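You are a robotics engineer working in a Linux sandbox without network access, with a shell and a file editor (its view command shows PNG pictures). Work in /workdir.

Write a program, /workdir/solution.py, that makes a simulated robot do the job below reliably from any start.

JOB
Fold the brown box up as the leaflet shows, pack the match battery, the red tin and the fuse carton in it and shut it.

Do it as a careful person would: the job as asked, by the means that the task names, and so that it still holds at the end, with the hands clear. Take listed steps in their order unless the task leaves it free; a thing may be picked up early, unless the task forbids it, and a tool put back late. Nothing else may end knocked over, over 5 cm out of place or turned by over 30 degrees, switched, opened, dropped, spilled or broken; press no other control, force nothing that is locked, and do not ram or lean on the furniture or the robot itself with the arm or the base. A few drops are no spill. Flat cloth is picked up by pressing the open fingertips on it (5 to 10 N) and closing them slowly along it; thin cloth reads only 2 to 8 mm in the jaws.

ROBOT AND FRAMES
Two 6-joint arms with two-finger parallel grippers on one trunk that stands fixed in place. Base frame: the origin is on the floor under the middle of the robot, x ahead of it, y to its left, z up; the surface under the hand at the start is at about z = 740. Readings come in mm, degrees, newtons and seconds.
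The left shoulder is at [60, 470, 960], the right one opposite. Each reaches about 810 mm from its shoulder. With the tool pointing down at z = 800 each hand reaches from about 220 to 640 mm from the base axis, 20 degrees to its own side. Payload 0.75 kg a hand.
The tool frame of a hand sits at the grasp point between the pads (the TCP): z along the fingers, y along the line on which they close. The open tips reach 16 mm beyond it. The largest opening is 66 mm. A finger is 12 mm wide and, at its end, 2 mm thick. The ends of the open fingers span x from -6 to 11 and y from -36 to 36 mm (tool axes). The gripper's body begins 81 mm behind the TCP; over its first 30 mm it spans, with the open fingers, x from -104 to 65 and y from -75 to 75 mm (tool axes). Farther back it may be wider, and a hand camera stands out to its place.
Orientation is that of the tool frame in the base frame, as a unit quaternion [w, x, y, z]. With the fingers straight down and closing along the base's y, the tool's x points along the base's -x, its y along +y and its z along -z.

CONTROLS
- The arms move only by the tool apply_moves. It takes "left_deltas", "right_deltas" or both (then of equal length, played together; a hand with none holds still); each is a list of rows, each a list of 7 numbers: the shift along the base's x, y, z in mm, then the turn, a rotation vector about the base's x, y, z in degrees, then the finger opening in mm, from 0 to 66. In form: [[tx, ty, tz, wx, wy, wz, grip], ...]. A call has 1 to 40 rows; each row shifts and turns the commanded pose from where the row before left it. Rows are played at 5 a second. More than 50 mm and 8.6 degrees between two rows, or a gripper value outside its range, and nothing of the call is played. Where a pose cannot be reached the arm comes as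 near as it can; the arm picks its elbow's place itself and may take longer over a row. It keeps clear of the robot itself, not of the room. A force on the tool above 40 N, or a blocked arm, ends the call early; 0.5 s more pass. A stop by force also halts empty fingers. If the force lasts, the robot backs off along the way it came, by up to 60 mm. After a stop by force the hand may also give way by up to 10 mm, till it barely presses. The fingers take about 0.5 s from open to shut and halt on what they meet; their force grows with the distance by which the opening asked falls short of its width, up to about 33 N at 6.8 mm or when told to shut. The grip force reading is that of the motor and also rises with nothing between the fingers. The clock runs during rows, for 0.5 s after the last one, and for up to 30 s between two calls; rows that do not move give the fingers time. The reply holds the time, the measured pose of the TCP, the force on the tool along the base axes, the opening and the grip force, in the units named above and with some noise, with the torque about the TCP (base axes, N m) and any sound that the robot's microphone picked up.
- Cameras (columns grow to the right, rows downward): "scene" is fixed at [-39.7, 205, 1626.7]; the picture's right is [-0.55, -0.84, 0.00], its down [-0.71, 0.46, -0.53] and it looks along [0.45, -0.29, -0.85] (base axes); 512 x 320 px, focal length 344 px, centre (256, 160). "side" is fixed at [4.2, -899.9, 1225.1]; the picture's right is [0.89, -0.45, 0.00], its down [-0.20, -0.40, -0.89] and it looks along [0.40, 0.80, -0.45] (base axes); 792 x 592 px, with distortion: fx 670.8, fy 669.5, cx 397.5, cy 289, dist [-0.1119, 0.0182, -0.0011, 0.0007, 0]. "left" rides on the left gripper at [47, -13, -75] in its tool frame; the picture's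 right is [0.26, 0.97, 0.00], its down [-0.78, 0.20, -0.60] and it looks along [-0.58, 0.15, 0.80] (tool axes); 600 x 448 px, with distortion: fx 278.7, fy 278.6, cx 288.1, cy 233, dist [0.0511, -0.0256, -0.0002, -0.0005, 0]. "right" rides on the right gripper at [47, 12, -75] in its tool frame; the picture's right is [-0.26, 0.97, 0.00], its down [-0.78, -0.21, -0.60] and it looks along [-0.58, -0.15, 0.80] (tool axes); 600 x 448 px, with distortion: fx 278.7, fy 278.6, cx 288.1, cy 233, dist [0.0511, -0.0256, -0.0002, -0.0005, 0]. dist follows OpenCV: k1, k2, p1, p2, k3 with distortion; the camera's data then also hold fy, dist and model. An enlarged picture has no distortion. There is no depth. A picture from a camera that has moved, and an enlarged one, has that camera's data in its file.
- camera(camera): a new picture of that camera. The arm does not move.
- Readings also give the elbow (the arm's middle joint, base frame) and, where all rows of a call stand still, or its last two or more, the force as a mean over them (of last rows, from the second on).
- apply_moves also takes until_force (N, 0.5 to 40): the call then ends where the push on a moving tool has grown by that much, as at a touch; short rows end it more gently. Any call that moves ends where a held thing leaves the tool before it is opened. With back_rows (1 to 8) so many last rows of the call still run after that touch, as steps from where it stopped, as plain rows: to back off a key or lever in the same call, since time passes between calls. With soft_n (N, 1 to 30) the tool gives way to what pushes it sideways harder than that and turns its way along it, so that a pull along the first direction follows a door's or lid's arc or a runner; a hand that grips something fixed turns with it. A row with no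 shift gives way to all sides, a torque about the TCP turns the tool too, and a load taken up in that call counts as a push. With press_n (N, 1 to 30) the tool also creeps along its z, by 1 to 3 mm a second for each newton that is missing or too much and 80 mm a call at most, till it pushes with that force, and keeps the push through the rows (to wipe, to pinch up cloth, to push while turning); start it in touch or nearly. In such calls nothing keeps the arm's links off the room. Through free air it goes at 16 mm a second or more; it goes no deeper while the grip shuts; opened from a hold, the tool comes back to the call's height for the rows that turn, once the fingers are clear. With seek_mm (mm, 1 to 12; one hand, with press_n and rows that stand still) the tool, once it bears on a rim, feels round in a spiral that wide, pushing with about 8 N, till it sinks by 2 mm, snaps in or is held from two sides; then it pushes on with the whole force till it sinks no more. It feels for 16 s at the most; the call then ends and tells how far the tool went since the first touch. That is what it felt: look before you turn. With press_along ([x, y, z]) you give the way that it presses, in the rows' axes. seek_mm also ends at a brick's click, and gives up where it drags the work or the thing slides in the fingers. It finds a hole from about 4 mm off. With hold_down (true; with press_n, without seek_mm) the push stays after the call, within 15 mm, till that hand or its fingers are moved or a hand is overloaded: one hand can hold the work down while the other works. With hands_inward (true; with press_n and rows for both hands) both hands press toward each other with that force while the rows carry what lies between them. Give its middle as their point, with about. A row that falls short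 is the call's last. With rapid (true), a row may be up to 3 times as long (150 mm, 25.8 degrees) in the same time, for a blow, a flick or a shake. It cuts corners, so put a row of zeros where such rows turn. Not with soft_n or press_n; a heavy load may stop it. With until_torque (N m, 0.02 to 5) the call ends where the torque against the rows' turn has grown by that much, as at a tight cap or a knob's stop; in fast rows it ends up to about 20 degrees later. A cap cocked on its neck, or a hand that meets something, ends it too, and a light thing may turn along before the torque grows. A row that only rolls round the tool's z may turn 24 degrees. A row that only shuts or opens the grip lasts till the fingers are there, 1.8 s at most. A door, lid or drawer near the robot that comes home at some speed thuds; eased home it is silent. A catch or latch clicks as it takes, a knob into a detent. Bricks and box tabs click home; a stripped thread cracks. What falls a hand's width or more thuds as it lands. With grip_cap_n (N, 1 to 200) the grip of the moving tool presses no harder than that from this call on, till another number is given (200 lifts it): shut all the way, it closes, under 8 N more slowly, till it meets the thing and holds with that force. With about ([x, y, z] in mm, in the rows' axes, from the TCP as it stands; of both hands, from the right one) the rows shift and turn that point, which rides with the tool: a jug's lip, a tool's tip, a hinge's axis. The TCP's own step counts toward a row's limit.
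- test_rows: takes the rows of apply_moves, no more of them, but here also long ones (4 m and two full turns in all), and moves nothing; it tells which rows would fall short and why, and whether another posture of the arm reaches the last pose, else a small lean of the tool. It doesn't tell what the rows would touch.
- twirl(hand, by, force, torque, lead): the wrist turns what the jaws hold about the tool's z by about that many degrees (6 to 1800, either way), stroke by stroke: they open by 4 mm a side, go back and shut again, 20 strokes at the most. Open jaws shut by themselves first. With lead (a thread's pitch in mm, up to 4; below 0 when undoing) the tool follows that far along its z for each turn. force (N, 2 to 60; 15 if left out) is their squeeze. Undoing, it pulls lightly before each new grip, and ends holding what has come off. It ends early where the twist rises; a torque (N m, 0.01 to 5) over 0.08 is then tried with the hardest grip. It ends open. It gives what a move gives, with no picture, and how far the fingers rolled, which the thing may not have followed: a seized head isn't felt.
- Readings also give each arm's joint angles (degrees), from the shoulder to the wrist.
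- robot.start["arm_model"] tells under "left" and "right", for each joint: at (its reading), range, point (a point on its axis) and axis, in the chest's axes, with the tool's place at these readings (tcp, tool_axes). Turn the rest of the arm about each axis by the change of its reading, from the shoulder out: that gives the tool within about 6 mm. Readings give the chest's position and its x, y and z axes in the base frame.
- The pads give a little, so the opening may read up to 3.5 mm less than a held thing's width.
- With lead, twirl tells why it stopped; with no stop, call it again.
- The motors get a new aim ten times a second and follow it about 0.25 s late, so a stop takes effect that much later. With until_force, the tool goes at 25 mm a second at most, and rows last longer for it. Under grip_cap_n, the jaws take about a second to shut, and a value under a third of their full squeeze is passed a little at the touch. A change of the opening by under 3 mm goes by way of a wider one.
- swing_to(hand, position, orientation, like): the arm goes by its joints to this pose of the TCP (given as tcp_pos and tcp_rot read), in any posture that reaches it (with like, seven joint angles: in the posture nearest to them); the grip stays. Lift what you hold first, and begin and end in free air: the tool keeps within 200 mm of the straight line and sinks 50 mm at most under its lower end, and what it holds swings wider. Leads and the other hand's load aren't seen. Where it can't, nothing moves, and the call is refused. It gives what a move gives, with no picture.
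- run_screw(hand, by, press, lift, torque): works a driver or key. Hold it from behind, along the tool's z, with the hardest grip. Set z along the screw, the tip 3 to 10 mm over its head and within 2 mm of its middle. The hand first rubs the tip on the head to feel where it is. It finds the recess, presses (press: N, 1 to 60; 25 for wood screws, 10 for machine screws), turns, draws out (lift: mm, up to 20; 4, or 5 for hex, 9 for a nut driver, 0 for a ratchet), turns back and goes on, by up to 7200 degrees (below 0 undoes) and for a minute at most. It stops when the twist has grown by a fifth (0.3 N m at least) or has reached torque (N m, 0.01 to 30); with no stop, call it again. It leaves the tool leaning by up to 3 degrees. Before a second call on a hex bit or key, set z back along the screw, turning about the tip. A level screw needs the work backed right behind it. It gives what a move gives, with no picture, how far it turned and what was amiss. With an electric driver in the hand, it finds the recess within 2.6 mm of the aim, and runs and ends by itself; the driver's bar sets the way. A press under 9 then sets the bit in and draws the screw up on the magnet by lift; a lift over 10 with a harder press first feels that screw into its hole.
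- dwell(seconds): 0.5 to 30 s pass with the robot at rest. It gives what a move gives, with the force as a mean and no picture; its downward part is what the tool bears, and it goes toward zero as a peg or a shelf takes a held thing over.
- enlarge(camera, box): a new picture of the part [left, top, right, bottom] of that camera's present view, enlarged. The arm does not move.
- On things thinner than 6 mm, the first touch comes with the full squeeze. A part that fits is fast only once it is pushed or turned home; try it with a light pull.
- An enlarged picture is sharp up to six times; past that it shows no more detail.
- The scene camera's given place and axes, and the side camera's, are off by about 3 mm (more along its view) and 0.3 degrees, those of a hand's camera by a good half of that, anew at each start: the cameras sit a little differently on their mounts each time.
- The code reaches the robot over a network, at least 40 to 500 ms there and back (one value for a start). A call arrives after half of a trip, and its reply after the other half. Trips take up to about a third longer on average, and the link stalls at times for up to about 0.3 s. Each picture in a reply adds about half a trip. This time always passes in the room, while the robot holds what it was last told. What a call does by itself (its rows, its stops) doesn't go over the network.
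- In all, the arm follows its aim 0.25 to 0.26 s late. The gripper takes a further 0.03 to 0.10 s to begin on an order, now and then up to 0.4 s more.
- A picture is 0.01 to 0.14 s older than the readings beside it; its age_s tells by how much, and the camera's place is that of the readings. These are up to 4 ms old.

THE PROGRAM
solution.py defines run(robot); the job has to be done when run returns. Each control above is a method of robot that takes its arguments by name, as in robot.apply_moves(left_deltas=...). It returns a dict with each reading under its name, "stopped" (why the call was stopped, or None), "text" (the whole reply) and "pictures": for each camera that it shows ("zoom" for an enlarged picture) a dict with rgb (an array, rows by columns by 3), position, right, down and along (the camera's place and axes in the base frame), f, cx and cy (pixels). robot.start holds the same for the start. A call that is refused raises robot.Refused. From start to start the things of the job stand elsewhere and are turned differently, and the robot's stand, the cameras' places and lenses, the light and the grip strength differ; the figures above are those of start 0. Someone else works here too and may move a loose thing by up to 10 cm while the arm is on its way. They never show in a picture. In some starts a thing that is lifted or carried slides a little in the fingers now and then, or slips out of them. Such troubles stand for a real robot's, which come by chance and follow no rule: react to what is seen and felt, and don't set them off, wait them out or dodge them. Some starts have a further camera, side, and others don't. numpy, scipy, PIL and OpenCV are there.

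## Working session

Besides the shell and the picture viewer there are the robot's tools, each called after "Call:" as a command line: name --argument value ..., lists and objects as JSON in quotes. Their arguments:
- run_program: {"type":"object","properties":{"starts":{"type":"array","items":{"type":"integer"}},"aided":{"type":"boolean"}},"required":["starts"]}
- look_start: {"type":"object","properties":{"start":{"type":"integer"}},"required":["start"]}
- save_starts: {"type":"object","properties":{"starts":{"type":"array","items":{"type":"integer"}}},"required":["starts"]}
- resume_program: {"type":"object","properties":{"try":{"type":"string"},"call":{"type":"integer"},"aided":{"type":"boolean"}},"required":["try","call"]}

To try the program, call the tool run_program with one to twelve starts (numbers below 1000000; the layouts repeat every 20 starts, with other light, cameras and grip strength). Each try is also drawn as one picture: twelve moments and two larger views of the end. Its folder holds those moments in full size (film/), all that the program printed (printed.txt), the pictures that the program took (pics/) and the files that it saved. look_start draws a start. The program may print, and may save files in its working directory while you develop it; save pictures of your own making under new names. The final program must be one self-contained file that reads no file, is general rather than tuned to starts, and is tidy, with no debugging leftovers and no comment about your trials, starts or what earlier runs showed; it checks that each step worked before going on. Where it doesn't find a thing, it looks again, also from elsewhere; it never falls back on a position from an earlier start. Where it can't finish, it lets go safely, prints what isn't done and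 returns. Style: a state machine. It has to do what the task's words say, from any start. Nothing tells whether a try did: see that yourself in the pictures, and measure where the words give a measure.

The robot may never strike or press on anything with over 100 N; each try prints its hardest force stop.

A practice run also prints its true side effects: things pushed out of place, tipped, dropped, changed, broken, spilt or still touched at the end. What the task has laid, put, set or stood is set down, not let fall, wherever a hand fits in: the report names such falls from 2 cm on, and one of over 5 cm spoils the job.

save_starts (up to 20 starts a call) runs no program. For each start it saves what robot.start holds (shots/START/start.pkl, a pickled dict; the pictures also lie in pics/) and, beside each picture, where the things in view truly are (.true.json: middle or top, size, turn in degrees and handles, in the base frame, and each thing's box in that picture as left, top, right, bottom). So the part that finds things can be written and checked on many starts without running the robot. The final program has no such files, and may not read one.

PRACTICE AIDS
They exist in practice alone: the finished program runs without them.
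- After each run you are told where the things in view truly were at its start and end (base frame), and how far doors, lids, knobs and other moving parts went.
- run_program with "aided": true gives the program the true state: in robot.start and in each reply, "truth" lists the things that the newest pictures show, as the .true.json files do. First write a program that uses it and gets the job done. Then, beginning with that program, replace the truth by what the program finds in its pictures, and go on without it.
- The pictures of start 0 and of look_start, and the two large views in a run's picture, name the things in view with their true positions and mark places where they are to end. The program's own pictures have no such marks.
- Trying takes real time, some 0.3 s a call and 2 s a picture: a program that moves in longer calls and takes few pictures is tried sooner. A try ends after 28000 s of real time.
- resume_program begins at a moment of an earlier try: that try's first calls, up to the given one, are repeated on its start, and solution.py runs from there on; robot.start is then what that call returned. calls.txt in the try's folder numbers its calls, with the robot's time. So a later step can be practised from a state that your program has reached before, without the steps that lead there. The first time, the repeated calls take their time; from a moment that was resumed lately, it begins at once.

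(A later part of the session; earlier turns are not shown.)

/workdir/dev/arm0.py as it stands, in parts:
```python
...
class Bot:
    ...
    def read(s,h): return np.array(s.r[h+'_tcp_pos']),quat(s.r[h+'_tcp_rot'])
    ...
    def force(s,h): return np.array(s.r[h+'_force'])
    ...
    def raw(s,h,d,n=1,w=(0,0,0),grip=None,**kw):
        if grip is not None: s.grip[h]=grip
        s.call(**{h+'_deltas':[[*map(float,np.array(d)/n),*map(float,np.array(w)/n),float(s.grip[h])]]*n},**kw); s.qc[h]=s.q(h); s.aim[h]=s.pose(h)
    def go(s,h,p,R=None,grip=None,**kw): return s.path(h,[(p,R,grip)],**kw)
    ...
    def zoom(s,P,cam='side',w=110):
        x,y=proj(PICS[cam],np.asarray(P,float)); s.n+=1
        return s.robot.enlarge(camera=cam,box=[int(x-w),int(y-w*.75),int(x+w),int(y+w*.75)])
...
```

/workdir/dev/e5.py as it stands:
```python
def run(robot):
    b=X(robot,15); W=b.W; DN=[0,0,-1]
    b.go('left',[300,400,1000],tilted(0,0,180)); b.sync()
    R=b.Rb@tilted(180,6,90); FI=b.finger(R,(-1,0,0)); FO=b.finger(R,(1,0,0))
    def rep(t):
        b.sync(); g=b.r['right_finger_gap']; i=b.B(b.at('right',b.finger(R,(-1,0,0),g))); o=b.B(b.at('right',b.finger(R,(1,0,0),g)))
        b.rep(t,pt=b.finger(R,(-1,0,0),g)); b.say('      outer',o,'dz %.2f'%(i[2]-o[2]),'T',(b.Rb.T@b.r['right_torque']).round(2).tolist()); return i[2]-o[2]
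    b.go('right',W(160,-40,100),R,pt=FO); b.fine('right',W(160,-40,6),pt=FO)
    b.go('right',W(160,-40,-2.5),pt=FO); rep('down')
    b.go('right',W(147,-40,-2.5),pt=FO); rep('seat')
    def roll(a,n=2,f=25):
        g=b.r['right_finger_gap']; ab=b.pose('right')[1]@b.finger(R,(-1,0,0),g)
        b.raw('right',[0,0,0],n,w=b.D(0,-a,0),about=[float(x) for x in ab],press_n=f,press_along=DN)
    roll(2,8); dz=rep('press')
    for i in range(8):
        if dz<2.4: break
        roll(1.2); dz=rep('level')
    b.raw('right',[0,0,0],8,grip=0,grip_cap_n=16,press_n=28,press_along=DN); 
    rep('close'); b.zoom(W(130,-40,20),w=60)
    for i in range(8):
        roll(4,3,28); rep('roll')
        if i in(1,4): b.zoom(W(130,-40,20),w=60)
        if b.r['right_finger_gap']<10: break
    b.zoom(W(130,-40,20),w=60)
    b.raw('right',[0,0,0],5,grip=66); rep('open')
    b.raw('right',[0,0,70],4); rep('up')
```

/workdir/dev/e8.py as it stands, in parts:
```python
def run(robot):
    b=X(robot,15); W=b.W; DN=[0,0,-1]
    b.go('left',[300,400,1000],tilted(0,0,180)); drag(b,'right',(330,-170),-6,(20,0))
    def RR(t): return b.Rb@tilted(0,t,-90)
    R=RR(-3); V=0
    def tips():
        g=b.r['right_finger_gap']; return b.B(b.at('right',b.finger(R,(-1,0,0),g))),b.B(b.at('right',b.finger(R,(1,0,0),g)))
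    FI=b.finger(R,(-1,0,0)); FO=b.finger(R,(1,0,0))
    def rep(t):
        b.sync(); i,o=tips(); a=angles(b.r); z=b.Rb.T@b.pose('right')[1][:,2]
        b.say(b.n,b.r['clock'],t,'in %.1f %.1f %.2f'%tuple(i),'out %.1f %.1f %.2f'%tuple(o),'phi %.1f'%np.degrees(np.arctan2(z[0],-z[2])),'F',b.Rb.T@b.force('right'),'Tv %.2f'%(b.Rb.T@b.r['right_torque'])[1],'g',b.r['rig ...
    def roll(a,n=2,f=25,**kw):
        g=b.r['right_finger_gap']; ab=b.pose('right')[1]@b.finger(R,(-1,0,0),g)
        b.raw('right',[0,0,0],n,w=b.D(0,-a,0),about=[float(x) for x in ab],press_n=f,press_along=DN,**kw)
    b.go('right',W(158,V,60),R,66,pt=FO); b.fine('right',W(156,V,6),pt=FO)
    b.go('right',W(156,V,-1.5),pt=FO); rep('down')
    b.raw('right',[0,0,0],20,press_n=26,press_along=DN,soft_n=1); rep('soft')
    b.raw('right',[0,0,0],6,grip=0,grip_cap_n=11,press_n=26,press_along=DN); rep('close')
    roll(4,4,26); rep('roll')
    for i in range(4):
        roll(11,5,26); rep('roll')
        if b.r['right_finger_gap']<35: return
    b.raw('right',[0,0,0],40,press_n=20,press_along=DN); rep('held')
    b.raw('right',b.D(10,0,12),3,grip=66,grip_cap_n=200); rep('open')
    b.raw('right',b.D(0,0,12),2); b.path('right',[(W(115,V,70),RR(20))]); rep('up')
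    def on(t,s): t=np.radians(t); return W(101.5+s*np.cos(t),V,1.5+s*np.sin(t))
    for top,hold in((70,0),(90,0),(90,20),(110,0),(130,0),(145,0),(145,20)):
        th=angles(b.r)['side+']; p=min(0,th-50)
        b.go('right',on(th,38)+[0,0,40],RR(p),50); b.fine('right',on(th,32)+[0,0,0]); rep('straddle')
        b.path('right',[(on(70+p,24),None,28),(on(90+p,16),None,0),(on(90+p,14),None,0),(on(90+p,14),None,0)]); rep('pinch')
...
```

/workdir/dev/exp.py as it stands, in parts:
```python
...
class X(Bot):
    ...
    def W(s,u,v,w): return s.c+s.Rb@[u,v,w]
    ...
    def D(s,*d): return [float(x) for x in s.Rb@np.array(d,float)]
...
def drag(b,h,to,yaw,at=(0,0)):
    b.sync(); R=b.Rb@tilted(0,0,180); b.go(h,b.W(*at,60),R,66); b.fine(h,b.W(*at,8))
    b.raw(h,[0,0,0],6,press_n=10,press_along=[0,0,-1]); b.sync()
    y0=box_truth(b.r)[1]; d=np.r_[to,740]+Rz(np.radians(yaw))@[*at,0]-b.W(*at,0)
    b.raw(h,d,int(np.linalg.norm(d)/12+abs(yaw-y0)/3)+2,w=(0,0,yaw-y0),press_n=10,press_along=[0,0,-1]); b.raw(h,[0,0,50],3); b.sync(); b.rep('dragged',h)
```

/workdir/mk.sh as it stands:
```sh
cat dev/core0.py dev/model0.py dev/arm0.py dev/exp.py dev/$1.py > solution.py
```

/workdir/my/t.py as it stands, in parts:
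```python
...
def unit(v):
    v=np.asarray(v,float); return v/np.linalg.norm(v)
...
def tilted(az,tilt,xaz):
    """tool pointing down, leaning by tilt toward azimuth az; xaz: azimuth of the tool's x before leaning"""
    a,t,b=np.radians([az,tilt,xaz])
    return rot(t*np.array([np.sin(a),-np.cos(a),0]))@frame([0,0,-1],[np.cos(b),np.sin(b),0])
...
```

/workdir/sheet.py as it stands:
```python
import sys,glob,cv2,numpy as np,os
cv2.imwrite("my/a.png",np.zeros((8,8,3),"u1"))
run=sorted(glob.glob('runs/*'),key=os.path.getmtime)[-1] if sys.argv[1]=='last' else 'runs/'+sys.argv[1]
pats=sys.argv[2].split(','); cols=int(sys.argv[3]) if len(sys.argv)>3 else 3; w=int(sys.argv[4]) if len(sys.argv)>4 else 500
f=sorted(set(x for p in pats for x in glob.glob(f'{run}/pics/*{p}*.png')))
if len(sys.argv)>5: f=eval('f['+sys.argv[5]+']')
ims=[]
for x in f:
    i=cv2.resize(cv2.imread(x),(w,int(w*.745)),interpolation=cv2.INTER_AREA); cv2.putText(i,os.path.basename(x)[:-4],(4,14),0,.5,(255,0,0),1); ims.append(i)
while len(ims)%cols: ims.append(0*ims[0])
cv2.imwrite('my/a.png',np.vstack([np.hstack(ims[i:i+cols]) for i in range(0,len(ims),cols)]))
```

```bash
cd /workdir && cat $(ls -dt runs/*|head -1)/dbg.txt; python3 sheet.py last zoom 5 320
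```

```text
     fine 3 [-0.  -0.8 -0.6]
8 dragged [ 22.2 -16.2  33.1] F [ 1.8  3.6 -4.7] gap 65.8 0.0  | [ 329. -156.  741.] -5.0 0
     fine 4 [-0.4 -2.3 -2.5]
14 20.7 down in 90.7 -0.1 4.11 out 156.4 0.2 1.05 phi -2.7 F [1.7 1.8 3.2] Tv 0.09 g 65.8 0.1  [ 329. -156.] 0
15 25.4 soft in 92.3 0.1 2.29 out 157.9 -0.1 -2.27 phi -4.0 F [-5.7 -5.2 23.6] Tv -0.91 g 65.8 0.0  [ 330. -155.] 0
16 32.0 close in 104.8 -1.3 0.65 out 151.2 -1.1 -2.11 phi -3.4 F [ 3.8  0.9 21.6] Tv -0.15 g 46.5 9.7  [ 333. -155.] 0
17 33.4 roll in 104.7 0.5 0.50 out 151.2 1.5 0.31 phi -0.2 F [ 6.   3.  32.5] Tv 1.17 g 46.5 9.4 side+:3.0 [ 333. -155.] 0
18 35.0 roll in 104.4 0.4 1.23 out 150.0 1.3 9.99 phi 10.9 F [ 5.3  3.4 30.1] Tv 1.10 g 46.5 9.6 side+:13.8 [ 333. -155.] 0
19 38.0 roll in 103.5 0.5 0.87 out 103.6 0.5 0.90 phi 21.0 F [-2.4 -0.4 20.8] Tv -0.13 g 0.1 4.3  [ 342. -154.] 0Traceback (most recent call last):
  File "/workdir/sheet.py", line 11, in <module>
    cv2.imwrite('my/a.png',np.vstack([np.hstack(ims[i:i+cols]) for i in range(0,len(ims),cols)]))
                           ~~~~~~~~~^^^^^^^^^^^^^^^^^^^^^^^^^^^^^^^^^^^^^^^^^^^^^^^^^^^^^^^^^^^^
    return _nx.concatenate(arrs, 0, dtype=dtype, casting=casting)
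           ~~~~~~~~~~~~~~~^^^^^^^^^^^^^^^^^^^^^^^^^^^^^^^^^^^^^^^
ValueError: need at least one array to concatenate
```

View /workdir/my/a.png

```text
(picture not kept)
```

```bash
cd /workdir && python3 - <<'EOF'
s=open('dev/e8.py').read()
s=s.replace("""    b.raw('right',[0,0,0],20,press_n=26,press_along=DN,soft_n=1); rep('soft')
    b.raw('right',[0,0,0],6,grip=0""","""    roll(0,10,26); rep('press')
    for i in range(12):
        sh=(b.Rb.T@b.r['right_torque'])[1]/b.force('right')[2]/.033
        if 0<sh<.8: break
        roll(.5 if sh<0 else -.35,2,26); rep('level %.2f'%sh)
    b.raw('right',[0,0,0],2,grip=0""")
open('dev/e8.py','w').write(s)
EOF
sh mk.sh e8
```

```text
(no output)
```

Call:
run_program --starts '[15]' --aided true

```text
start 15: the program ran to its end; ended at 35 s after 20 calls; force stops 1, the hardest at 40 N; side effects: none; picture: runs/018_start15/film.png
truly, at the start (base frame, mm): brown box middle [316.0, -6.0, 741.0], turned 174.0 degrees; match battery middle [346.0, 224.0, 749.0], turned -81.0 degrees; brown box inside top [316.0, -8.0, 743.0], turned 174.0 degrees; red tin middle [516.0, 372.0, 751.0], turned 127.0 degrees; fuse carton middle [517.0, 255.0, 750.0], turned 170.0 degrees; brown box right side middle [189.0, 7.0, 741.0], turned to 0.0 degrees (shut 90.0, open 0.0); brown box front wall middle [327.0, 106.0, 741.0], turned to -0.0 degrees (shut 90.0, open 0.0); brown box back wall middle [304.0, -118.0, 741.0], turned to -0.0 degrees (shut 90.0, open 0.0); brown box wall top middle [330.0, 134.0, 741.0], turned to -0.0 degrees (shut 90.0, open 0.0); brown box right front ear middle [201.0, 119.0, 741.0], turned to -0.0 degrees (shut 90.0, open 0.0); brown box right back ear middle [178.0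, -104.0, 741.0], turned to 0.0 degrees (shut 90.0, open 0.0); brown box left side middle [442.0, -19.0, 741.0], turned to 0.0 degrees (shut 90.0, open 0.0); brown box inner wall middle [333.0, 163.0, 741.0], turned to -0.0 degrees (shut 90.0, open 0.0); brown box left front ear middle [453.0, 93.0, 741.0], turned to -0.0 degrees (shut 90.0, open 0.0); brown box left back ear middle [431.0, -130.0, 741.0], turned to 0.0 degrees (shut 90.0, open 0.0); brown box lid middle [294.0, -224.0, 741.0], turned to 0.0 degrees (shut 90.0, open 0.0)
truly, at the end (base frame, mm): brown box middle [342.0, -152.0, 742.0], turned 175.0 degrees; match battery middle [346.0, 224.0, 749.0], turned -81.0 degrees; brown box inside top [341.0, -153.0, 743.0], turned 175.0 degrees; red tin middle [516.0, 372.0, 751.0], turned 127.0 degrees; fuse carton middle [517.0, 255.0, 750.0], turned 170.0 degrees; brown box left side middle [468.0, -163.0, 742.0], turned to 0.2 degrees (shut 90.0, open 0.0); brown box left front ear middle [478.0, -51.0, 742.0], turned to 0.0 degrees (shut 90.0, open 0.0); brown box left back ear middle [458.0, -275.0, 742.0], turned to 0.2 degrees (shut 90.0, open 0.0); brown box front wall middle [352.0, -40.0, 742.0], turned to 0.1 degrees (shut 90.0, open 0.0); brown box back wall middle [331.0, -263.0, 742.0], turned to -0.0 degrees (shut 90.0, open 0.0); brown box wall top middle [355.0, -11.0, 742.0], turned to 0.0 degrees (shut 90.0, open 0.0); brown box inner wall middle [357.0, 17.0, 742.0], turned to 0.0 degrees (shut 90.0, open 0.0); brown box left lid wing middle [438.0, -384.0, 742.0], turned to 0.0 degrees (shut 90.0, open 0.0); brown box right side middle [215.0, -140.0, 742.0], turned to 0.4 degrees (shut 90.0, open 0.0); brown box lid middle [322.0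, -370.0, 741.0], turned to 0.0 degrees (shut 90.0, open 0.0); brown box right front ear middle [225.0, -28.0, 742.0], turned to 0.2 degrees (shut 90.0, open 0.0)
truly, parts that move: brown box right side turns from 90 (shut) to 0 (open) degrees: 0 at the start, 0 to 0.4 on the way, 0.4 at the end; brown box front wall turns from 90 (shut) to 0 (open) degrees: -0 at the start, -0 to 0.2 on the way, 0.1 at the end; brown box back wall turns from 90 (shut) to 0 (open) degrees: -0 at the start, -0 to 0.1 on the way, -0 at the end; brown box wall top turns from 90 (shut) to 0 (open) degrees: -0 at the start, -0 to -0 on the way, 0 at the end; brown box right front ear turns from 90 (shut) to 0 (open) degrees: -0 at the start, -0 to 0.2 on the way, 0.2 at the end; brown box right back ear turns from 90 (shut) to 0 (open) degrees: 0 at the start, 0 to 0.1 on the way, 0.1 at the end; brown box left side turns from 90 (shut) to 0 (open) degrees: 0 at the start, 0 to 4.4 on the way, 0.2 at the end; brown box inner wall turns from 90 (shut) to 0 (open) degrees: -0 at the start, -0 to -0 on the way, 0 at the end
```

```bash
cd /workdir && cat $(ls -dt runs/*|head -1)/dbg.txt; python3 sheet.py last zoom 5 320
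```

```text
     fine 3 [-0.  -0.8 -0.6]
8 dragged [ 22.2 -16.2  33.1] F [ 1.8  3.6 -4.7] gap 65.8 0.0  | [ 329. -156.  741.] -5.0 0
     fine 4 [-0.4 -2.3 -2.5]
14 20.7 down in 90.7 -0.1 4.11 out 156.4 0.2 1.05 phi -2.7 F [1.7 1.8 3.2] Tv 0.09 g 65.8 0.1  [ 329. -156.] 0
15 23.4 press in 91.0 1.3 0.65 out 156.7 2.0 -2.12 phi -2.4 F [-6.6 -6.5 25.6] Tv 1.07 g 65.8 0.0  [ 330. -156.] 0
16 24.4 level 1.27 in 91.0 1.3 0.60 out 156.8 2.1 -2.26 phi -2.5 F [-11.9 -11.1  25.2] Tv 0.24 g 65.8 0.1  [ 330. -156.] 0
17 30.2 close in 90.6 0.5 0.57 out 151.1 0.7 -2.23 phi -2.7 F [-3.4 -4.4 24.8] Tv 0.88 g 60.5 9.2  [ 334. -154.] 0
18 31.6 roll in 91.2 0.9 0.67 out 151.3 1.3 1.53 phi 0.8 F [-4.2 -3.6 27.8] Tv 1.31 g 60.1 9.2 side+:4.4 [ 334. -154.] 0
   >> stops so far: 1, the hardest at 40 N | stopped in row 5 (right hand): the force on the tool passed its limit at 40 N (the readings are from after the stop); the commanded pose is now the measured one
19 33.5 roll in 90.9 0.9 1.40 out 144.5 1.7 12.46 phi 11.7 F [-4.3 -3.3  1.6] Tv -0.11 g 54.7 0.0  [ 337. -152.] 0
   >> stops so far: 1, the hardest at 40 N
20 35.4 roll in 97.4 0.3 2.52 out 125.7 0.8 13.95 phi 22.0 F [ 3.6  3.7 -3. ] Tv 0.02 g 30.5 0.1  [ 342. -152.] 0Traceback (most recent call last):
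  File "/workdir/sheet.py", line 11, in <module>
    cv2.imwrite('my/a.png',np.vstack([np.hstack(ims[i:i+cols]) for i in range(0,len(ims),cols)]))
                           ~~~~~~~~~^^^^^^^^^^^^^^^^^^^^^^^^^^^^^^^^^^^^^^^^^^^^^^^^^^^^^^^^^^^^
    return _nx.concatenate(arrs, 0, dtype=dtype, casting=casting)
           ~~~~~~~~~~~~~~~^^^^^^^^^^^^^^^^^^^^^^^^^^^^^^^^^^^^^^^
ValueError: need at least one array to concatenate
```

View /workdir/my/a.png

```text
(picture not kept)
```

```bash
cd /workdir && python3 - <<'EOF'
s=open('dev/e8.py').read()
s=s.replace("""    roll(4,4,26); rep('roll')
    for i in range(4):
        roll(11,5,26); rep('roll')
""","""    roll(4,5,23); rep('roll')
    for i in range(4):
        roll(11,10,23); rep('roll')
""").replace("grip_cap_n=11,press_n=26","grip_cap_n=10,press_n=23").replace("roll(0,10,26)","roll(0,10,23)").replace("-.35,2,26","-.35,2,23")
open('dev/e8.py','w').write(s)
EOF
sh mk.sh e8
cat > d.sh <<'EOF'
cat $(ls -dt runs/*|head -1)/dbg.txt | grep -v "stops so far: [0-9]*\(, the hardest at [0-9]* N\)\?$"
EOF
```

```text
(no output)
```

Call:
run_program --starts '[15]' --aided true

```text
start 15: the program ran to its end; ended at 39 s after 21 calls; force stops 0; side effects: spares box is still touched; picture: runs/019_start15/film.png
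truly, at the start (base frame, mm): brown box middle [316.0, -6.0, 741.0], turned 174.0 degrees; match battery middle [346.0, 224.0, 749.0], turned -81.0 degrees; brown box inside top [316.0, -8.0, 743.0], turned 174.0 degrees; red tin middle [516.0, 372.0, 751.0], turned 127.0 degrees; fuse carton middle [517.0, 255.0, 750.0], turned 170.0 degrees; brown box right side middle [189.0, 7.0, 741.0], turned to 0.0 degrees (shut 90.0, open 0.0); brown box front wall middle [327.0, 106.0, 741.0], turned to -0.0 degrees (shut 90.0, open 0.0); brown box back wall middle [304.0, -118.0, 741.0], turned to -0.0 degrees (shut 90.0, open 0.0); brown box wall top middle [330.0, 134.0, 741.0], turned to -0.0 degrees (shut 90.0, open 0.0); brown box right front ear middle [201.0, 119.0, 741.0], turned to -0.0 degrees (shut 90.0, open 0.0); brown box right back ear middle [178.0, -104.0, 741.0], turned to 0.0 degrees (shut 90.0, open 0.0); brown box left side middle [442.0, -19.0, 741.0], turned to 0.0 degrees (shut 90.0, open 0.0); brown box inner wall middle [333.0, 163.0, 741.0], turned to -0.0 degrees (shut 90.0, open 0.0); brown box left front ear middle [453.0, 93.0, 741.0], turned to -0.0 degrees (shut 90.0, open 0.0); brown box left back ear middle [431.0, -130.0, 741.0], turned to 0.0 degrees (shut 90.0, open 0.0); brown box lid middle [294.0, -224.0, 741.0], turned to 0.0 degrees (shut 90.0, open 0.0)
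truly, at the end (base frame, mm): brown box middle [361.0, -148.0, 741.0], turned 175.0 degrees; match battery middle [346.0, 224.0, 749.0], turned -81.0 degrees; brown box inside top [360.0, -150.0, 743.0], turned 175.0 degrees; red tin middle [516.0, 372.0, 751.0], turned 127.0 degrees; fuse carton middle [517.0, 255.0, 750.0], turned 170.0 degrees; brown box left side middle [487.0, -160.0, 742.0], turned to 0.2 degrees (shut 90.0, open 0.0); brown box left front ear middle [498.0, -48.0, 742.0], turned to 0.1 degrees (shut 90.0, open 0.0); brown box left back ear middle [476.0, -271.0, 742.0], turned to 0.2 degrees (shut 90.0, open 0.0); brown box front wall middle [371.0, -36.0, 742.0], turned to 0.0 degrees (shut 90.0, open 0.0); brown box back wall middle [350.0, -260.0, 742.0], turned to 0.1 degrees (shut 90.0, open 0.0); brown box wall top middle [374.0, -8.0, 742.0], turned to 0.0 degrees (shut 90.0, open 0.0); brown box inner wall middle [376.0, 21.0, 742.0], turned to 0.0 degrees (shut 90.0, open 0.0); brown box right side middle [234.0, -136.0, 742.0], turned to 0.4 degrees (shut 90.0, open 0.0); brown box left lid wing middle [456.0, -381.0, 742.0], turned to 0.0 degrees (shut 90.0, open 0.0); brown box lid middle [340.0, -367.0, 742.0], turned to -0.1 degrees (shut 90.0, open 0.0); brown box right front ear middle [245.0, -24.0, 742.0], turned to 0.2 degrees (shut 90.0, open 0.0)
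truly, parts that move: brown box right side turns from 90 (shut) to 0 (open) degrees: 0 at the start, 0 to 0.4 on the way, 0.4 at the end; brown box front wall turns from 90 (shut) to 0 (open) degrees: -0 at the start, -0 to 0.2 on the way, 0 at the end; brown box back wall turns from 90 (shut) to 0 (open) degrees: -0 at the start, -0 to 0.1 on the way, 0.1 at the end; brown box wall top turns from 90 (shut) to 0 (open) degrees: -0 at the start, -0 to -0 on the way, 0 at the end; brown box right front ear turns from 90 (shut) to 0 (open) degrees: -0 at the start, -0 to 0.2 on the way, 0.2 at the end; brown box right back ear turns from 90 (shut) to 0 (open) degrees: 0 at the start, 0 to 0.1 on the way, 0.1 at the end; brown box left side turns from 90 (shut) to 0 (open) degrees: 0 at the start, 0 to 4.9 on the way, 0.2 at the end; brown box inner wall turns from 90 (shut) to 0 (open) degrees: -0 at the start, -0 to -0 on the way, 0 at the end
```

```bash
cd /workdir && sh d.sh; python3 sheet.py last zoom 5 320
```

```text
     fine 3 [-0.  -0.8 -0.6]
8 dragged [ 22.2 -16.2  33.1] F [ 1.8  3.6 -4.7] gap 65.8 0.0  | [ 329. -156.  741.] -5.0 0
     fine 4 [-0.4 -2.3 -2.5]
14 20.7 down in 90.7 -0.1 4.11 out 156.4 0.2 1.05 phi -2.7 F [1.7 1.8 3.2] Tv 0.09 g 65.8 0.1  [ 329. -156.] 0
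15 23.4 press in 90.8 1.2 0.70 out 156.5 1.8 -2.16 phi -2.5 F [-5.3 -5.6 21. ] Tv 0.79 g 65.8 0.0  [ 330. -156.] 0
16 24.4 level 1.15 in 91.1 0.3 0.75 out 156.7 0.9 -2.20 phi -2.6 F [-10.6  -9.7  22.3] Tv -0.05 g 65.7 0.1  [ 330. -155.] 0
17 25.4 level -0.07 in 91.1 0.5 0.65 out 156.8 0.9 -2.31 phi -2.6 F [-8.5 -6.9 25.2] Tv 0.28 g 65.7 0.1  [ 330. -155.] 0
18 31.2 close in 90.8 1.2 0.88 out 150.8 1.7 -1.74 phi -2.5 F [-5.7 -5.3 21. ] Tv 0.85 g 60.1 8.7  [ 333. -155.] 0
19 32.9 roll in 91.2 0.7 0.57 out 151.1 1.3 2.01 phi 1.4 F [-2.3 -2.4 23.6] Tv 1.16 g 59.9 8.5 side+:4.9 [ 333. -154.] 0
20 36.1 roll in 91.1 1.4 1.12 out 130.7 1.9 10.26 phi 13.0 F [-3.9 -1.  17.9] Tv 0.44 g 40.7 0.3  [ 341. -152.] 0
21 38.7 roll in 90.5 -0.0 0.93 out 90.5 -0.0 0.93 phi 24.6 F [-3.9 -0.4 19.9] Tv 0.04 g 0.0 0.1  [ 360. -148.] 0Traceback (most recent call last):
  File "/workdir/sheet.py", line 11, in <module>
    cv2.imwrite('my/a.png',np.vstack([np.hstack(ims[i:i+cols]) for i in range(0,len(ims),cols)]))
                           ~~~~~~~~~^^^^^^^^^^^^^^^^^^^^^^^^^^^^^^^^^^^^^^^^^^^^^^^^^^^^^^^^^^^^
    return _nx.concatenate(arrs, 0, dtype=dtype, casting=casting)
           ~~~~~~~~~~~~~~~^^^^^^^^^^^^^^^^^^^^^^^^^^^^^^^^^^^^^^^
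ValueError: need at least one array to concatenate
```

```bash
cd /workdir && python3 - <<'EOF'
s=open('dev/e8.py').read()
s=s.replace("grip_cap_n=10,press_n=23","grip_cap_n=15,press_n=26").replace("roll(4,5,23)","roll(4,5,26)").replace("for i in range(4):\n        roll(11,10,23)","for i in range(8):\n        roll(5.5,5,26)")
open('dev/e8.py','w').write(s)
EOF
sh mk.sh e8
```

```text
(no output)
```

Call:
run_program --starts '[15]' --aided true

```text
start 15: the program ran to its end; ended at 40 s after 23 calls; force stops 0; side effects: spares box is still touched; picture: runs/020_start15/film.png
truly, at the start (base frame, mm): brown box middle [316.0, -6.0, 741.0], turned 174.0 degrees; match battery middle [346.0, 224.0, 749.0], turned -81.0 degrees; brown box inside top [316.0, -8.0, 743.0], turned 174.0 degrees; red tin middle [516.0, 372.0, 751.0], turned 127.0 degrees; fuse carton middle [517.0, 255.0, 750.0], turned 170.0 degrees; brown box right side middle [189.0, 7.0, 741.0], turned to 0.0 degrees (shut 90.0, open 0.0); brown box front wall middle [327.0, 106.0, 741.0], turned to -0.0 degrees (shut 90.0, open 0.0); brown box back wall middle [304.0, -118.0, 741.0], turned to -0.0 degrees (shut 90.0, open 0.0); brown box wall top middle [330.0, 134.0, 741.0], turned to -0.0 degrees (shut 90.0, open 0.0); brown box right front ear middle [201.0, 119.0, 741.0], turned to -0.0 degrees (shut 90.0, open 0.0); brown box right back ear middle [178.0, -104.0, 741.0], turned to 0.0 degrees (shut 90.0, open 0.0); brown box left side middle [442.0, -19.0, 741.0], turned to 0.0 degrees (shut 90.0, open 0.0); brown box inner wall middle [333.0, 163.0, 741.0], turned to -0.0 degrees (shut 90.0, open 0.0); brown box left front ear middle [453.0, 93.0,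 741.0], turned to -0.0 degrees (shut 90.0, open 0.0); brown box left back ear middle [431.0, -130.0, 741.0], turned to 0.0 degrees (shut 90.0, open 0.0); brown box lid middle [294.0, -224.0, 741.0], turned to 0.0 degrees (shut 90.0, open 0.0)
truly, at the end (base frame, mm): brown box middle [358.0, -148.0, 741.0], turned 174.0 degrees; match battery middle [346.0, 224.0, 749.0], turned -81.0 degrees; brown box inside top [358.0, -149.0, 743.0], turned 174.0 degrees; red tin middle [516.0, 372.0, 751.0], turned 127.0 degrees; fuse carton middle [517.0, 255.0, 750.0], turned 170.0 degrees; brown box left side middle [484.0, -162.0, 744.0], turned to 4.8 degrees (shut 90.0, open 0.0); brown box left front ear middle [496.0, -50.0, 744.0], turned to -0.0 degrees (shut 90.0, open 0.0); brown box left back ear middle [471.0, -273.0, 744.0], turned to 0.2 degrees (shut 90.0, open 0.0); brown box front wall middle [370.0, -36.0, 742.0], turned to 0.1 degrees (shut 90.0, open 0.0); brown box back wall middle [345.0, -259.0, 742.0], turned to 0.1 degrees (shut 90.0, open 0.0); brown box wall top middle [373.0, -7.0, 742.0], turned to 0.0 degrees (shut 90.0, open 0.0); brown box inner wall middle [377.0, 21.0, 742.0], turned to 0.0 degrees (shut 90.0, open 0.0); brown box right side middle [231.0, -133.0, 742.0], turned to 0.5 degrees (shut 90.0, open 0.0); brown box left lid wing middle [449.0, -382.0, 742.0], turned to 0.1 degrees (shut 90.0, open 0.0); brown box lid middle [333.0, -365.0, 742.0], turned to -0.1 degrees (shut 90.0, open 0.0); brown box right front ear middle [244.0, -22.0, 742.0], turned to 0.2 degrees (shut 90.0, open 0.0)
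truly, parts that move: brown box right side turns from 90 (shut) to 0 (open) degrees: 0 at the start, 0 to 0.5 on the way, 0.5 at the end; brown box front wall turns from 90 (shut) to 0 (open) degrees: -0 at the start, -0 to 0.2 on the way, 0.1 at the end; brown box back wall turns from 90 (shut) to 0 (open) degrees: -0 at the start, -0 to 0.1 on the way, 0.1 at the end; brown box wall top turns from 90 (shut) to 0 (open) degrees: -0 at the start, -0 to -0 on the way, 0 at the end; brown box right front ear turns from 90 (shut) to 0 (open) degrees: -0 at the start, -0 to 0.2 on the way, 0.2 at the end; brown box right back ear turns from 90 (shut) to 0 (open) degrees: 0 at the start, 0 to 0.2 on the way, 0.2 at the end; brown box left side turns from 90 (shut) to 0 (open) degrees: 0 at the start, 0 to 18.4 on the way, 4.8 at the end; brown box inner wall turns from 90 (shut) to 0 (open) degrees: -0 at the start, -0 to -0 on the way, 0 at the end
```

```bash
cd /workdir && sh d.sh; python3 sheet.py last zoom 5 320
```

```text
     fine 3 [ 0.2  0.4 -0.3]
8 dragged [ 24.4 -11.3  33.2] F [ 2.1  3.4 -4.6] gap 66.1 0.0  | [ 328. -154.  741.] -6.0 0
     fine 4 [-0.9 -0.2 -2.9]
14 20.6 down in 90.8 0.5 4.19 out 156.8 0.5 1.57 phi -2.3 F [2.2 2.1 2.9] Tv 0.14 g 66.1 0.1  [ 328. -154.] 0
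15 23.2 press in 91.0 0.8 0.67 out 157.0 1.2 -1.74 phi -2.1 F [-10.5 -10.   25. ] Tv 0.76 g 66.1 0.1  [ 329. -153.] 0
16 24.3 level 0.92 in 91.1 0.8 0.67 out 157.1 1.4 -1.74 phi -2.1 F [-7.1 -7.2 24.1] Tv 0.85 g 66.1 0.1  [ 329. -153.] 0
17 25.3 level 1.07 in 91.1 0.9 0.67 out 157.1 1.5 -2.12 phi -2.4 F [-10.2  -9.9  23.3] Tv 0.35 g 66.1 0.1  [ 329. -153.] 0
18 31.1 close in 91.7 0.8 0.57 out 151.4 1.1 -2.22 phi -2.7 F [-6.2 -7.  24.9] Tv 0.82 g 59.8 12.1  [ 332. -152.] 0
19 32.8 roll in 91.4 1.4 0.91 out 151.1 1.7 2.08 phi 1.1 F [-3.4 -2.8 27.7] Tv 1.21 g 59.7 15.5 side+:4.8 [ 333. -152.] 0
20 34.4 roll in 91.3 1.1 0.62 out 150.1 1.5 7.79 phi 6.9 F [-3.5 -3.5 29.1] Tv 1.32 g 59.3 14.8 side+:11.5 [ 334. -151.] 0
21 36.0 roll in 91.1 2.0 1.07 out 148.1 2.5 13.86 phi 12.6 F [-4.9 -2.7 26.9] Tv 1.30 g 58.5 12.7 side+:18.4 [ 335. -151.] 0
22 38.2 roll in 93.6 2.1 1.18 out 128.4 2.4 12.74 phi 18.4 F [-4.6 -2.8 19.3] Tv 0.31 g 36.6 0.1 side+:4.8 [ 341. -150.] 0
23 39.8 roll in 92.6 1.7 1.01 out 92.7 1.7 1.05 phi 23.7 F [-4.4  0.4 19.6] Tv 0.08 g 0.1 1.5 side+:4.8 [ 358. -148.] 0Traceback (most recent call last):
  File "/workdir/sheet.py", line 11, in <module>
    cv2.imwrite('my/a.png',np.vstack([np.hstack(ims[i:i+cols]) for i in range(0,len(ims),cols)]))
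                           ~~~~~~~~~^^^^^^^^^^^^^^^^^^^^^^^^^^^^^^^^^^^^^^^^^^^^^^^^^^^^^^^^^^^^
    return _nx.concatenate(arrs, 0, dtype=dtype, casting=casting)
           ~~~~~~~~~~~~~~~^^^^^^^^^^^^^^^^^^^^^^^^^^^^^^^^^^^^^^^
ValueError: need at least one array to concatenate
```

```bash
cd /workdir && python3 - <<'EOF'
s=open('dev/e8.py').read()
s=s.replace("def roll(a,n=2,f=25,**kw):","def roll(a,n=2,f=25,sh=0,**kw):").replace("b.raw('right',[0,0,0],n,w=b.D(0,-a,0)","b.raw('right',b.D(-sh,0,0),n,w=b.D(0,-a,0)")
s=s.replace("grip_cap_n=15","grip_cap_n=13").replace("roll(4,5,26)","roll(4,5,26,4)").replace("roll(5.5,5,26)","roll(5.5,5,26,3)")
open('dev/e8.py','w').write(s)
EOF
sh mk.sh e8
```

```text
(no output)
```

Call:
run_program --starts '[15]' --aided true

```text
start 15: the program ran to its end; ended at 38 s after 22 calls; force stops 0; side effects: spares box is still touched; picture: runs/021_start15/film.png
truly, at the start (base frame, mm): brown box middle [316.0, -6.0, 741.0], turned 174.0 degrees; match battery middle [346.0, 224.0, 749.0], turned -81.0 degrees; brown box inside top [316.0, -8.0, 743.0], turned 174.0 degrees; red tin middle [516.0, 372.0, 751.0], turned 127.0 degrees; fuse carton middle [517.0, 255.0, 750.0], turned 170.0 degrees; brown box right side middle [189.0, 7.0, 741.0], turned to 0.0 degrees (shut 90.0, open 0.0); brown box front wall middle [327.0, 106.0, 741.0], turned to -0.0 degrees (shut 90.0, open 0.0); brown box back wall middle [304.0, -118.0, 741.0], turned to -0.0 degrees (shut 90.0, open 0.0); brown box wall top middle [330.0, 134.0, 741.0], turned to -0.0 degrees (shut 90.0, open 0.0); brown box right front ear middle [201.0, 119.0, 741.0], turned to -0.0 degrees (shut 90.0, open 0.0); brown box right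 back ear middle [178.0, -104.0, 741.0], turned to 0.0 degrees (shut 90.0, open 0.0); brown box left side middle [442.0, -19.0, 741.0], turned to 0.0 degrees (shut 90.0, open 0.0); brown box inner wall middle [333.0, 163.0, 741.0], turned to -0.0 degrees (shut 90.0, open 0.0); brown box left front ear middle [453.0, 93.0, 741.0], turned to -0.0 degrees (shut 90.0, open 0.0); brown box left back ear middle [431.0, -130.0, 741.0], turned to 0.0 degrees (shut 90.0, open 0.0); brown box lid middle [294.0, -224.0, 741.0], turned to 0.0 degrees (shut 90.0, open 0.0)
truly, at the end (base frame, mm): brown box middle [340.0, -151.0, 741.0], turned 175.0 degrees; match battery middle [346.0, 224.0, 749.0], turned -81.0 degrees; brown box inside top [339.0, -153.0, 743.0], turned 175.0 degrees; red tin middle [516.0, 372.0, 751.0], turned 127.0 degrees; fuse carton middle [517.0, 255.0, 750.0], turned 170.0 degrees; brown box left side middle [466.0, -162.0, 743.0], turned to 3.4 degrees (shut 90.0, open 0.0); brown box left front ear middle [476.0, -50.0, 743.0], turned to 0.0 degrees (shut 90.0, open 0.0); brown box left back ear middle [456.0, -274.0, 743.0], turned to 0.2 degrees (shut 90.0, open 0.0); brown box front wall middle [349.0, -40.0, 742.0], turned to 0.1 degrees (shut 90.0, open 0.0); brown box back wall middle [330.0, -263.0, 741.0], turned to 0.1 degrees (shut 90.0, open 0.0); brown box wall top middle [352.0, -11.0, 742.0], turned to 0.0 degrees (shut 90.0, open 0.0); brown box inner wall middle [354.0, 17.0, 742.0], turned to 0.0 degrees (shut 90.0, open 0.0); brown box left lid wing middle [437.0, -383.0, 742.0], turned to 0.0 degrees (shut 90.0, open 0.0); brown box right side middle [213.0, -140.0, 742.0], turned to 0.4 degrees (shut 90.0, open 0.0); brown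 box lid middle [321.0, -370.0, 742.0], turned to -0.1 degrees (shut 90.0, open 0.0); brown box right front ear middle [223.0, -28.0, 742.0], turned to 0.2 degrees (shut 90.0, open 0.0)
truly, parts that move: brown box right side turns from 90 (shut) to 0 (open) degrees: 0 at the start, 0 to 0.4 on the way, 0.4 at the end; brown box front wall turns from 90 (shut) to 0 (open) degrees: -0 at the start, -0 to 0.2 on the way, 0.1 at the end; brown box back wall turns from 90 (shut) to 0 (open) degrees: -0 at the start, -0 to 0.1 on the way, 0.1 at the end; brown box wall top turns from 90 (shut) to 0 (open) degrees: -0 at the start, -0 to -0 on the way, 0 at the end; brown box right front ear turns from 90 (shut) to 0 (open) degrees: -0 at the start, -0 to 0.2 on the way, 0.2 at the end; brown box right back ear turns from 90 (shut) to 0 (open) degrees: 0 at the start, 0 to 0.1 on the way, 0.1 at the end; brown box left side turns from 90 (shut) to 0 (open) degrees: 0 at the start, 0 to 19.3 on the way, 3.4 at the end; brown box inner wall turns from 90 (shut) to 0 (open) degrees: -0 at the start, -0 to -0 on the way, 0 at the end
```

```bash
cd /workdir && sh d.sh; python3 sheet.py last zoom 5 320
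```

```text
     fine 3 [-0.  -0.8 -0.6]
8 dragged [ 22.2 -16.2  33.1] F [ 1.8  3.6 -4.7] gap 65.8 0.0  | [ 329. -156.  741.] -5.0 0
     fine 4 [-0.4 -2.3 -2.5]
14 20.7 down in 90.7 -0.1 4.11 out 156.4 0.2 1.05 phi -2.7 F [1.7 1.8 3.2] Tv 0.09 g 65.8 0.1  [ 329. -156.] 0
15 23.4 press in 90.8 1.2 0.70 out 156.5 1.8 -2.16 phi -2.5 F [-5.3 -5.6 21. ] Tv 0.79 g 65.8 0.0  [ 330. -156.] 0
16 24.4 level 1.15 in 91.1 0.3 0.75 out 156.7 0.9 -2.20 phi -2.6 F [-10.6  -9.7  22.3] Tv -0.05 g 65.7 0.1  [ 330. -155.] 0
17 25.4 level -0.07 in 91.1 0.5 0.65 out 156.8 0.9 -2.31 phi -2.6 F [-8.5 -6.9 25.2] Tv 0.28 g 65.7 0.1  [ 330. -155.] 0
18 31.2 close in 90.7 1.3 0.92 out 150.6 1.8 -1.79 phi -2.6 F [-6.6 -6.6 23.8] Tv 0.89 g 60.0 12.2  [ 333. -155.] 0
19 33.1 roll in 91.0 0.8 0.66 out 150.7 1.4 2.53 phi 1.8 F [-0.6 -1.7 25.4] Tv 1.19 g 59.7 11.8 side+:5.5 [ 333. -154.] 0
20 34.7 roll in 91.0 0.7 0.90 out 150.1 1.2 8.97 phi 7.8 F [-0.5 -1.5 27.4] Tv 1.25 g 59.6 10.1 side+:12.6 [ 333. -154.] 0
21 36.3 roll in 91.3 0.9 1.03 out 148.4 1.5 14.61 phi 13.4 F [-0.2 -3.5 28.9] Tv 1.25 g 58.7 11.7 side+:19.3 [ 333. -154.] 0
22 38.4 roll in 91.1 1.3 1.21 out 114.6 1.6 9.28 phi 18.9 F [-2.4 -2.1 20.6] Tv 0.30 g 24.9 0.0 side+:3.4 [ 339. -152.] 0Traceback (most recent call last):
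  File "/workdir/sheet.py", line 11, in <module>
    cv2.imwrite('my/a.png',np.vstack([np.hstack(ims[i:i+cols]) for i in range(0,len(ims),cols)]))
                           ~~~~~~~~~^^^^^^^^^^^^^^^^^^^^^^^^^^^^^^^^^^^^^^^^^^^^^^^^^^^^^^^^^^^^
    return _nx.concatenate(arrs, 0, dtype=dtype, casting=casting)
           ~~~~~~~~~~~~~~~^^^^^^^^^^^^^^^^^^^^^^^^^^^^^^^^^^^^^^^
ValueError: need at least one array to concatenate
```

```bash
cd /workdir && cat runs/021_start15/calls.txt | tail -8 | cut -c1-200; python3 - <<'EOF'
s=open('dev/e8.py').read()
a=s.index("    b.go('right',W(158,V,60)")
s=s[:a].replace("    b.go('left',[300,400,1000],tilted(0,0,180)); drag(b,'right',(330,-170),-6,(20,0))\n","    b.grip['right']=0\n")+'''
    def hz():
        g=b.r['right_finger_gap']; P=np.array([2.5,np.sign(FO[1])*g/2,16])-[47,12,-75]
        al=unit([-.58,-.15,.8]); ri=unit([-.26,.97,0]); dn=np.cross(al,ri); x=288+278.7*P@ri/(P@al); y=233+278.6*P@dn/(P@al)
        robot.enlarge(camera='right',box=[int(x-50),int(y-37),int(x+50),int(y+38)])
    rep('start'); hz(); b.zoom(W(135,V,10),w=40)
    for i in range(10):
        roll(3,3,26,1); rep('roll')
        if i>1: hz()
        if i in(3,5): b.zoom(W(135,V,10),w=40)
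        if b.r['right_finger_gap']<45: return
'''
open('dev/e9.py','w').write(s)
EOF
sh mk.sh e9
```

```text
15 23.4 s apply_moves
16 24.4 s apply_moves
17 25.4 s apply_moves
18 31.2 s apply_moves
19 33.1 s apply_moves
20 34.7 s apply_moves
21 36.3 s apply_moves
22 38.4 s apply_moves
```

Call:
resume_program --try "021_start15" --call 18 --aided true

```text
start 15: the program ran to its end; ended at 41 s after 14 calls; force stops 0; side effects: spares box is still touched; picture: runs/022_start15/film.png
truly, at the start (base frame, mm): brown box middle [316.0, -6.0, 741.0], turned 174.0 degrees; match battery middle [346.0, 224.0, 749.0], turned -81.0 degrees; brown box inside top [316.0, -8.0, 743.0], turned 174.0 degrees; red tin middle [516.0, 372.0, 751.0], turned 127.0 degrees; fuse carton middle [517.0, 255.0, 750.0], turned 170.0 degrees; brown box right side middle [189.0, 7.0, 741.0], turned to 0.0 degrees (shut 90.0, open 0.0); brown box front wall middle [327.0, 106.0, 741.0], turned to -0.0 degrees (shut 90.0, open 0.0); brown box back wall middle [304.0, -118.0, 741.0], turned to -0.0 degrees (shut 90.0, open 0.0); brown box wall top middle [330.0, 134.0, 741.0], turned to -0.0 degrees (shut 90.0, open 0.0); brown box right front ear middle [201.0, 119.0, 741.0], turned to -0.0 degrees (shut 90.0, open 0.0); brown box right back ear middle [178.0, -104.0, 741.0], turned to 0.0 degrees (shut 90.0, open 0.0); brown box left side middle [442.0, -19.0, 741.0], turned to 0.0 degrees (shut 90.0, open 0.0); brown box inner wall middle [333.0, 163.0, 741.0], turned to -0.0 degrees (shut 90.0, open 0.0); brown box left front ear middle [453.0, 93.0, 741.0], turned to -0.0 degrees (shut 90.0, open 0.0); brown box left back ear middle [431.0, -130.0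, 741.0], turned to 0.0 degrees (shut 90.0, open 0.0); brown box lid middle [294.0, -224.0, 741.0], turned to 0.0 degrees (shut 90.0, open 0.0)
truly, at the end (base frame, mm): brown box middle [343.0, -152.0, 741.0], turned 175.0 degrees; match battery middle [346.0, 224.0, 749.0], turned -81.0 degrees; brown box inside top [343.0, -153.0, 743.0], turned 175.0 degrees; red tin middle [516.0, 372.0, 751.0], turned 127.0 degrees; fuse carton middle [517.0, 255.0, 750.0], turned 170.0 degrees; brown box left side middle [469.0, -163.0, 743.0], turned to 4.2 degrees (shut 90.0, open 0.0); brown box left front ear middle [479.0, -51.0, 743.0], turned to 0.0 degrees (shut 90.0, open 0.0); brown box left back ear middle [459.0, -274.0, 743.0], turned to 0.2 degrees (shut 90.0, open 0.0); brown box front wall middle [352.0, -40.0, 742.0], turned to 0.1 degrees (shut 90.0, open 0.0); brown box back wall middle [333.0, -264.0, 741.0], turned to 0.1 degrees (shut 90.0, open 0.0); brown box wall top middle [355.0, -11.0, 742.0], turned to 0.0 degrees (shut 90.0, open 0.0); brown box inner wall middle [357.0, 17.0, 742.0], turned to 0.0 degrees (shut 90.0, open 0.0); brown box left lid wing middle [440.0, -384.0, 742.0], turned to 0.0 degrees (shut 90.0, open 0.0); brown box right side middle [216.0, -141.0, 742.0], turned to 0.4 degrees (shut 90.0, open 0.0); brown box lid middle [324.0, -370.0, 742.0], turned to -0.1 degrees (shut 90.0, open 0.0); brown box right front ear middle [226.0, -29.0, 742.0], turned to 0.2 degrees (shut 90.0, open 0.0)
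truly, parts that move: brown box right side turns from 90 (shut) to 0 (open) degrees: 0 at the start, 0 to 0.4 on the way, 0.4 at the end; brown box front wall turns from 90 (shut) to 0 (open) degrees: -0 at the start, -0 to 0.2 on the way, 0.1 at the end; brown box back wall turns from 90 (shut) to 0 (open) degrees: -0 at the start, -0 to 0.1 on the way, 0.1 at the end; brown box wall top turns from 90 (shut) to 0 (open) degrees: -0 at the start, -0 to -0 on the way, 0 at the end; brown box right front ear turns from 90 (shut) to 0 (open) degrees: -0 at the start, -0 to 0.2 on the way, 0.2 at the end; brown box right back ear turns from 90 (shut) to 0 (open) degrees: 0 at the start, 0 to 0.1 on the way, 0.1 at the end; brown box left side turns from 90 (shut) to 0 (open) degrees: 0 at the start, 0 to 19.4 on the way, 4.2 at the end; brown box inner wall turns from 90 (shut) to 0 (open) degrees: -0 at the start, -0 to -0 on the way, 0 at the end
```

```bash
cd /workdir && sh d.sh; python3 sheet.py last zoom 4 400
```

```text
0 31.2 start in 90.7 1.5 0.72 out 150.6 2.0 -1.99 phi -2.6 F [-6.1 -5.8 25.5] Tv 0.94 g 60.0 12.6  [ 333. -155.] 0
2 32.9 roll in 91.1 1.0 0.64 out 151.3 1.6 1.17 phi 0.5 F [-3.4 -4.3 29.1] Tv 1.33 g 60.2 12.2 side+:3.9 [ 333. -154.] 0
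3 34.1 roll in 91.4 1.2 0.76 out 150.9 1.7 4.81 phi 3.9 F [-2.7 -2.7 27.7] Tv 1.26 g 59.6 11.3 side+:7.9 [ 333. -154.] 0
4 35.3 roll in 91.6 1.3 0.75 out 150.7 2.1 7.88 phi 6.9 F [-3.  -2.9 27.5] Tv 1.35 g 59.5 11.0 side+:11.5 [ 333. -154.] 0
5 37.2 roll in 90.7 1.4 1.03 out 149.2 2.2 11.15 phi 9.8 F [-2.2 -1.8 26.6] Tv 1.27 g 59.4 12.4 side+:15.1 [ 334. -154.] 0
7 38.9 roll in 90.7 1.5 1.00 out 148.0 2.2 14.63 phi 13.4 F [-2.  -2.5 28.6] Tv 1.26 g 58.9 11.3 side+:19.3 [ 334. -154.] 0
8 41.0 roll in 90.6 0.7 1.11 out 127.7 1.1 12.03 phi 16.4 F [-4.6 -2.7 21.9] Tv 0.50 g 38.7 0.0 side+:4.2 [ 340. -152.] 0
```

View /workdir/my/a.png

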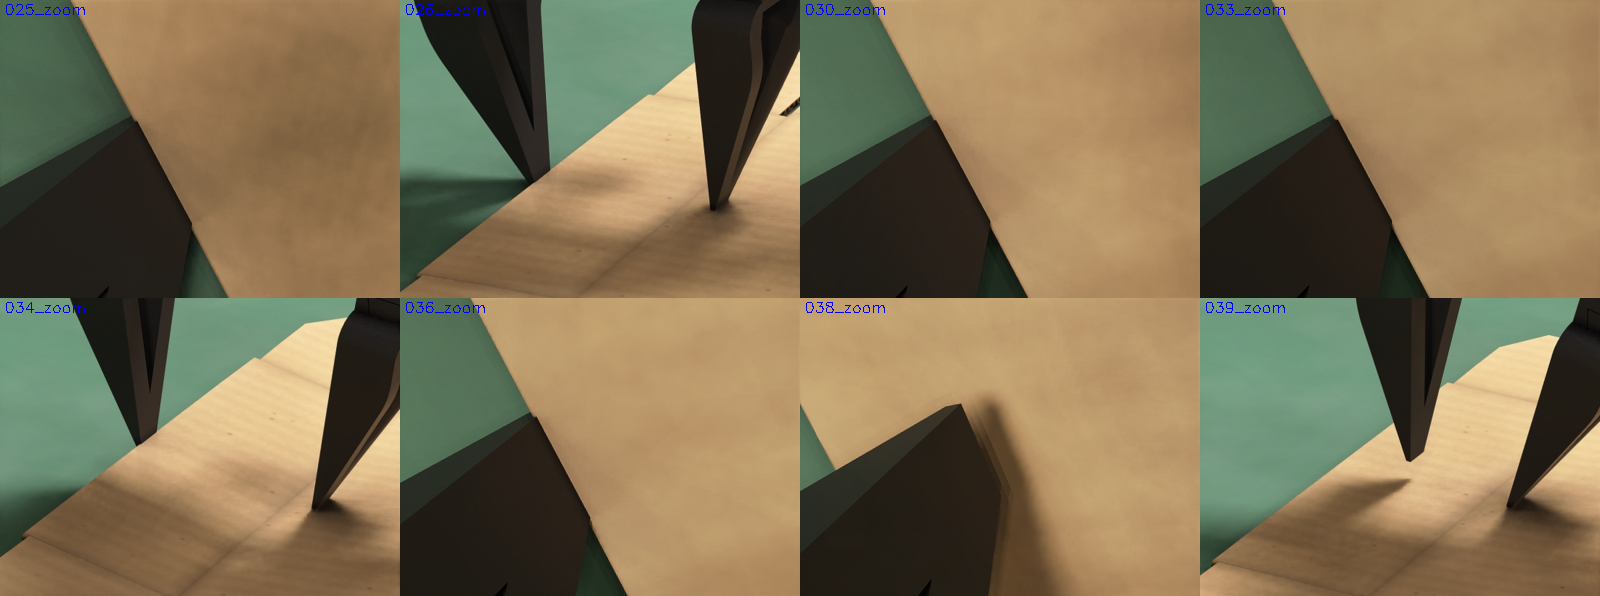

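```bash
cd /workdir && python3 - <<'EOF'
s=open('dev/e8.py').read()
a=s.index("    b.go('right',W(158,V,60)"); c=s.index("    b.raw('right',[0,0,0],2,grip=0")
s=s[:a].replace("    b.go('left',[300,400,1000],tilted(0,0,180)); drag(b,'right',(330,-170),-6,(20,0))\n","")+s[c:]
s=s.replace("grip_cap_n=13","grip_cap_n=17").replace("roll(4,5,26,4)","roll(0,4,26,8); rep('pull'); roll(4,5,26,6)").replace("roll(5.5,5,26,3)","roll(5.5,5,26,6 if i<4 else 2)")
open('dev/e9.py','w').write(s)
EOF
sh mk.sh e9
```

```text
(no output)
```

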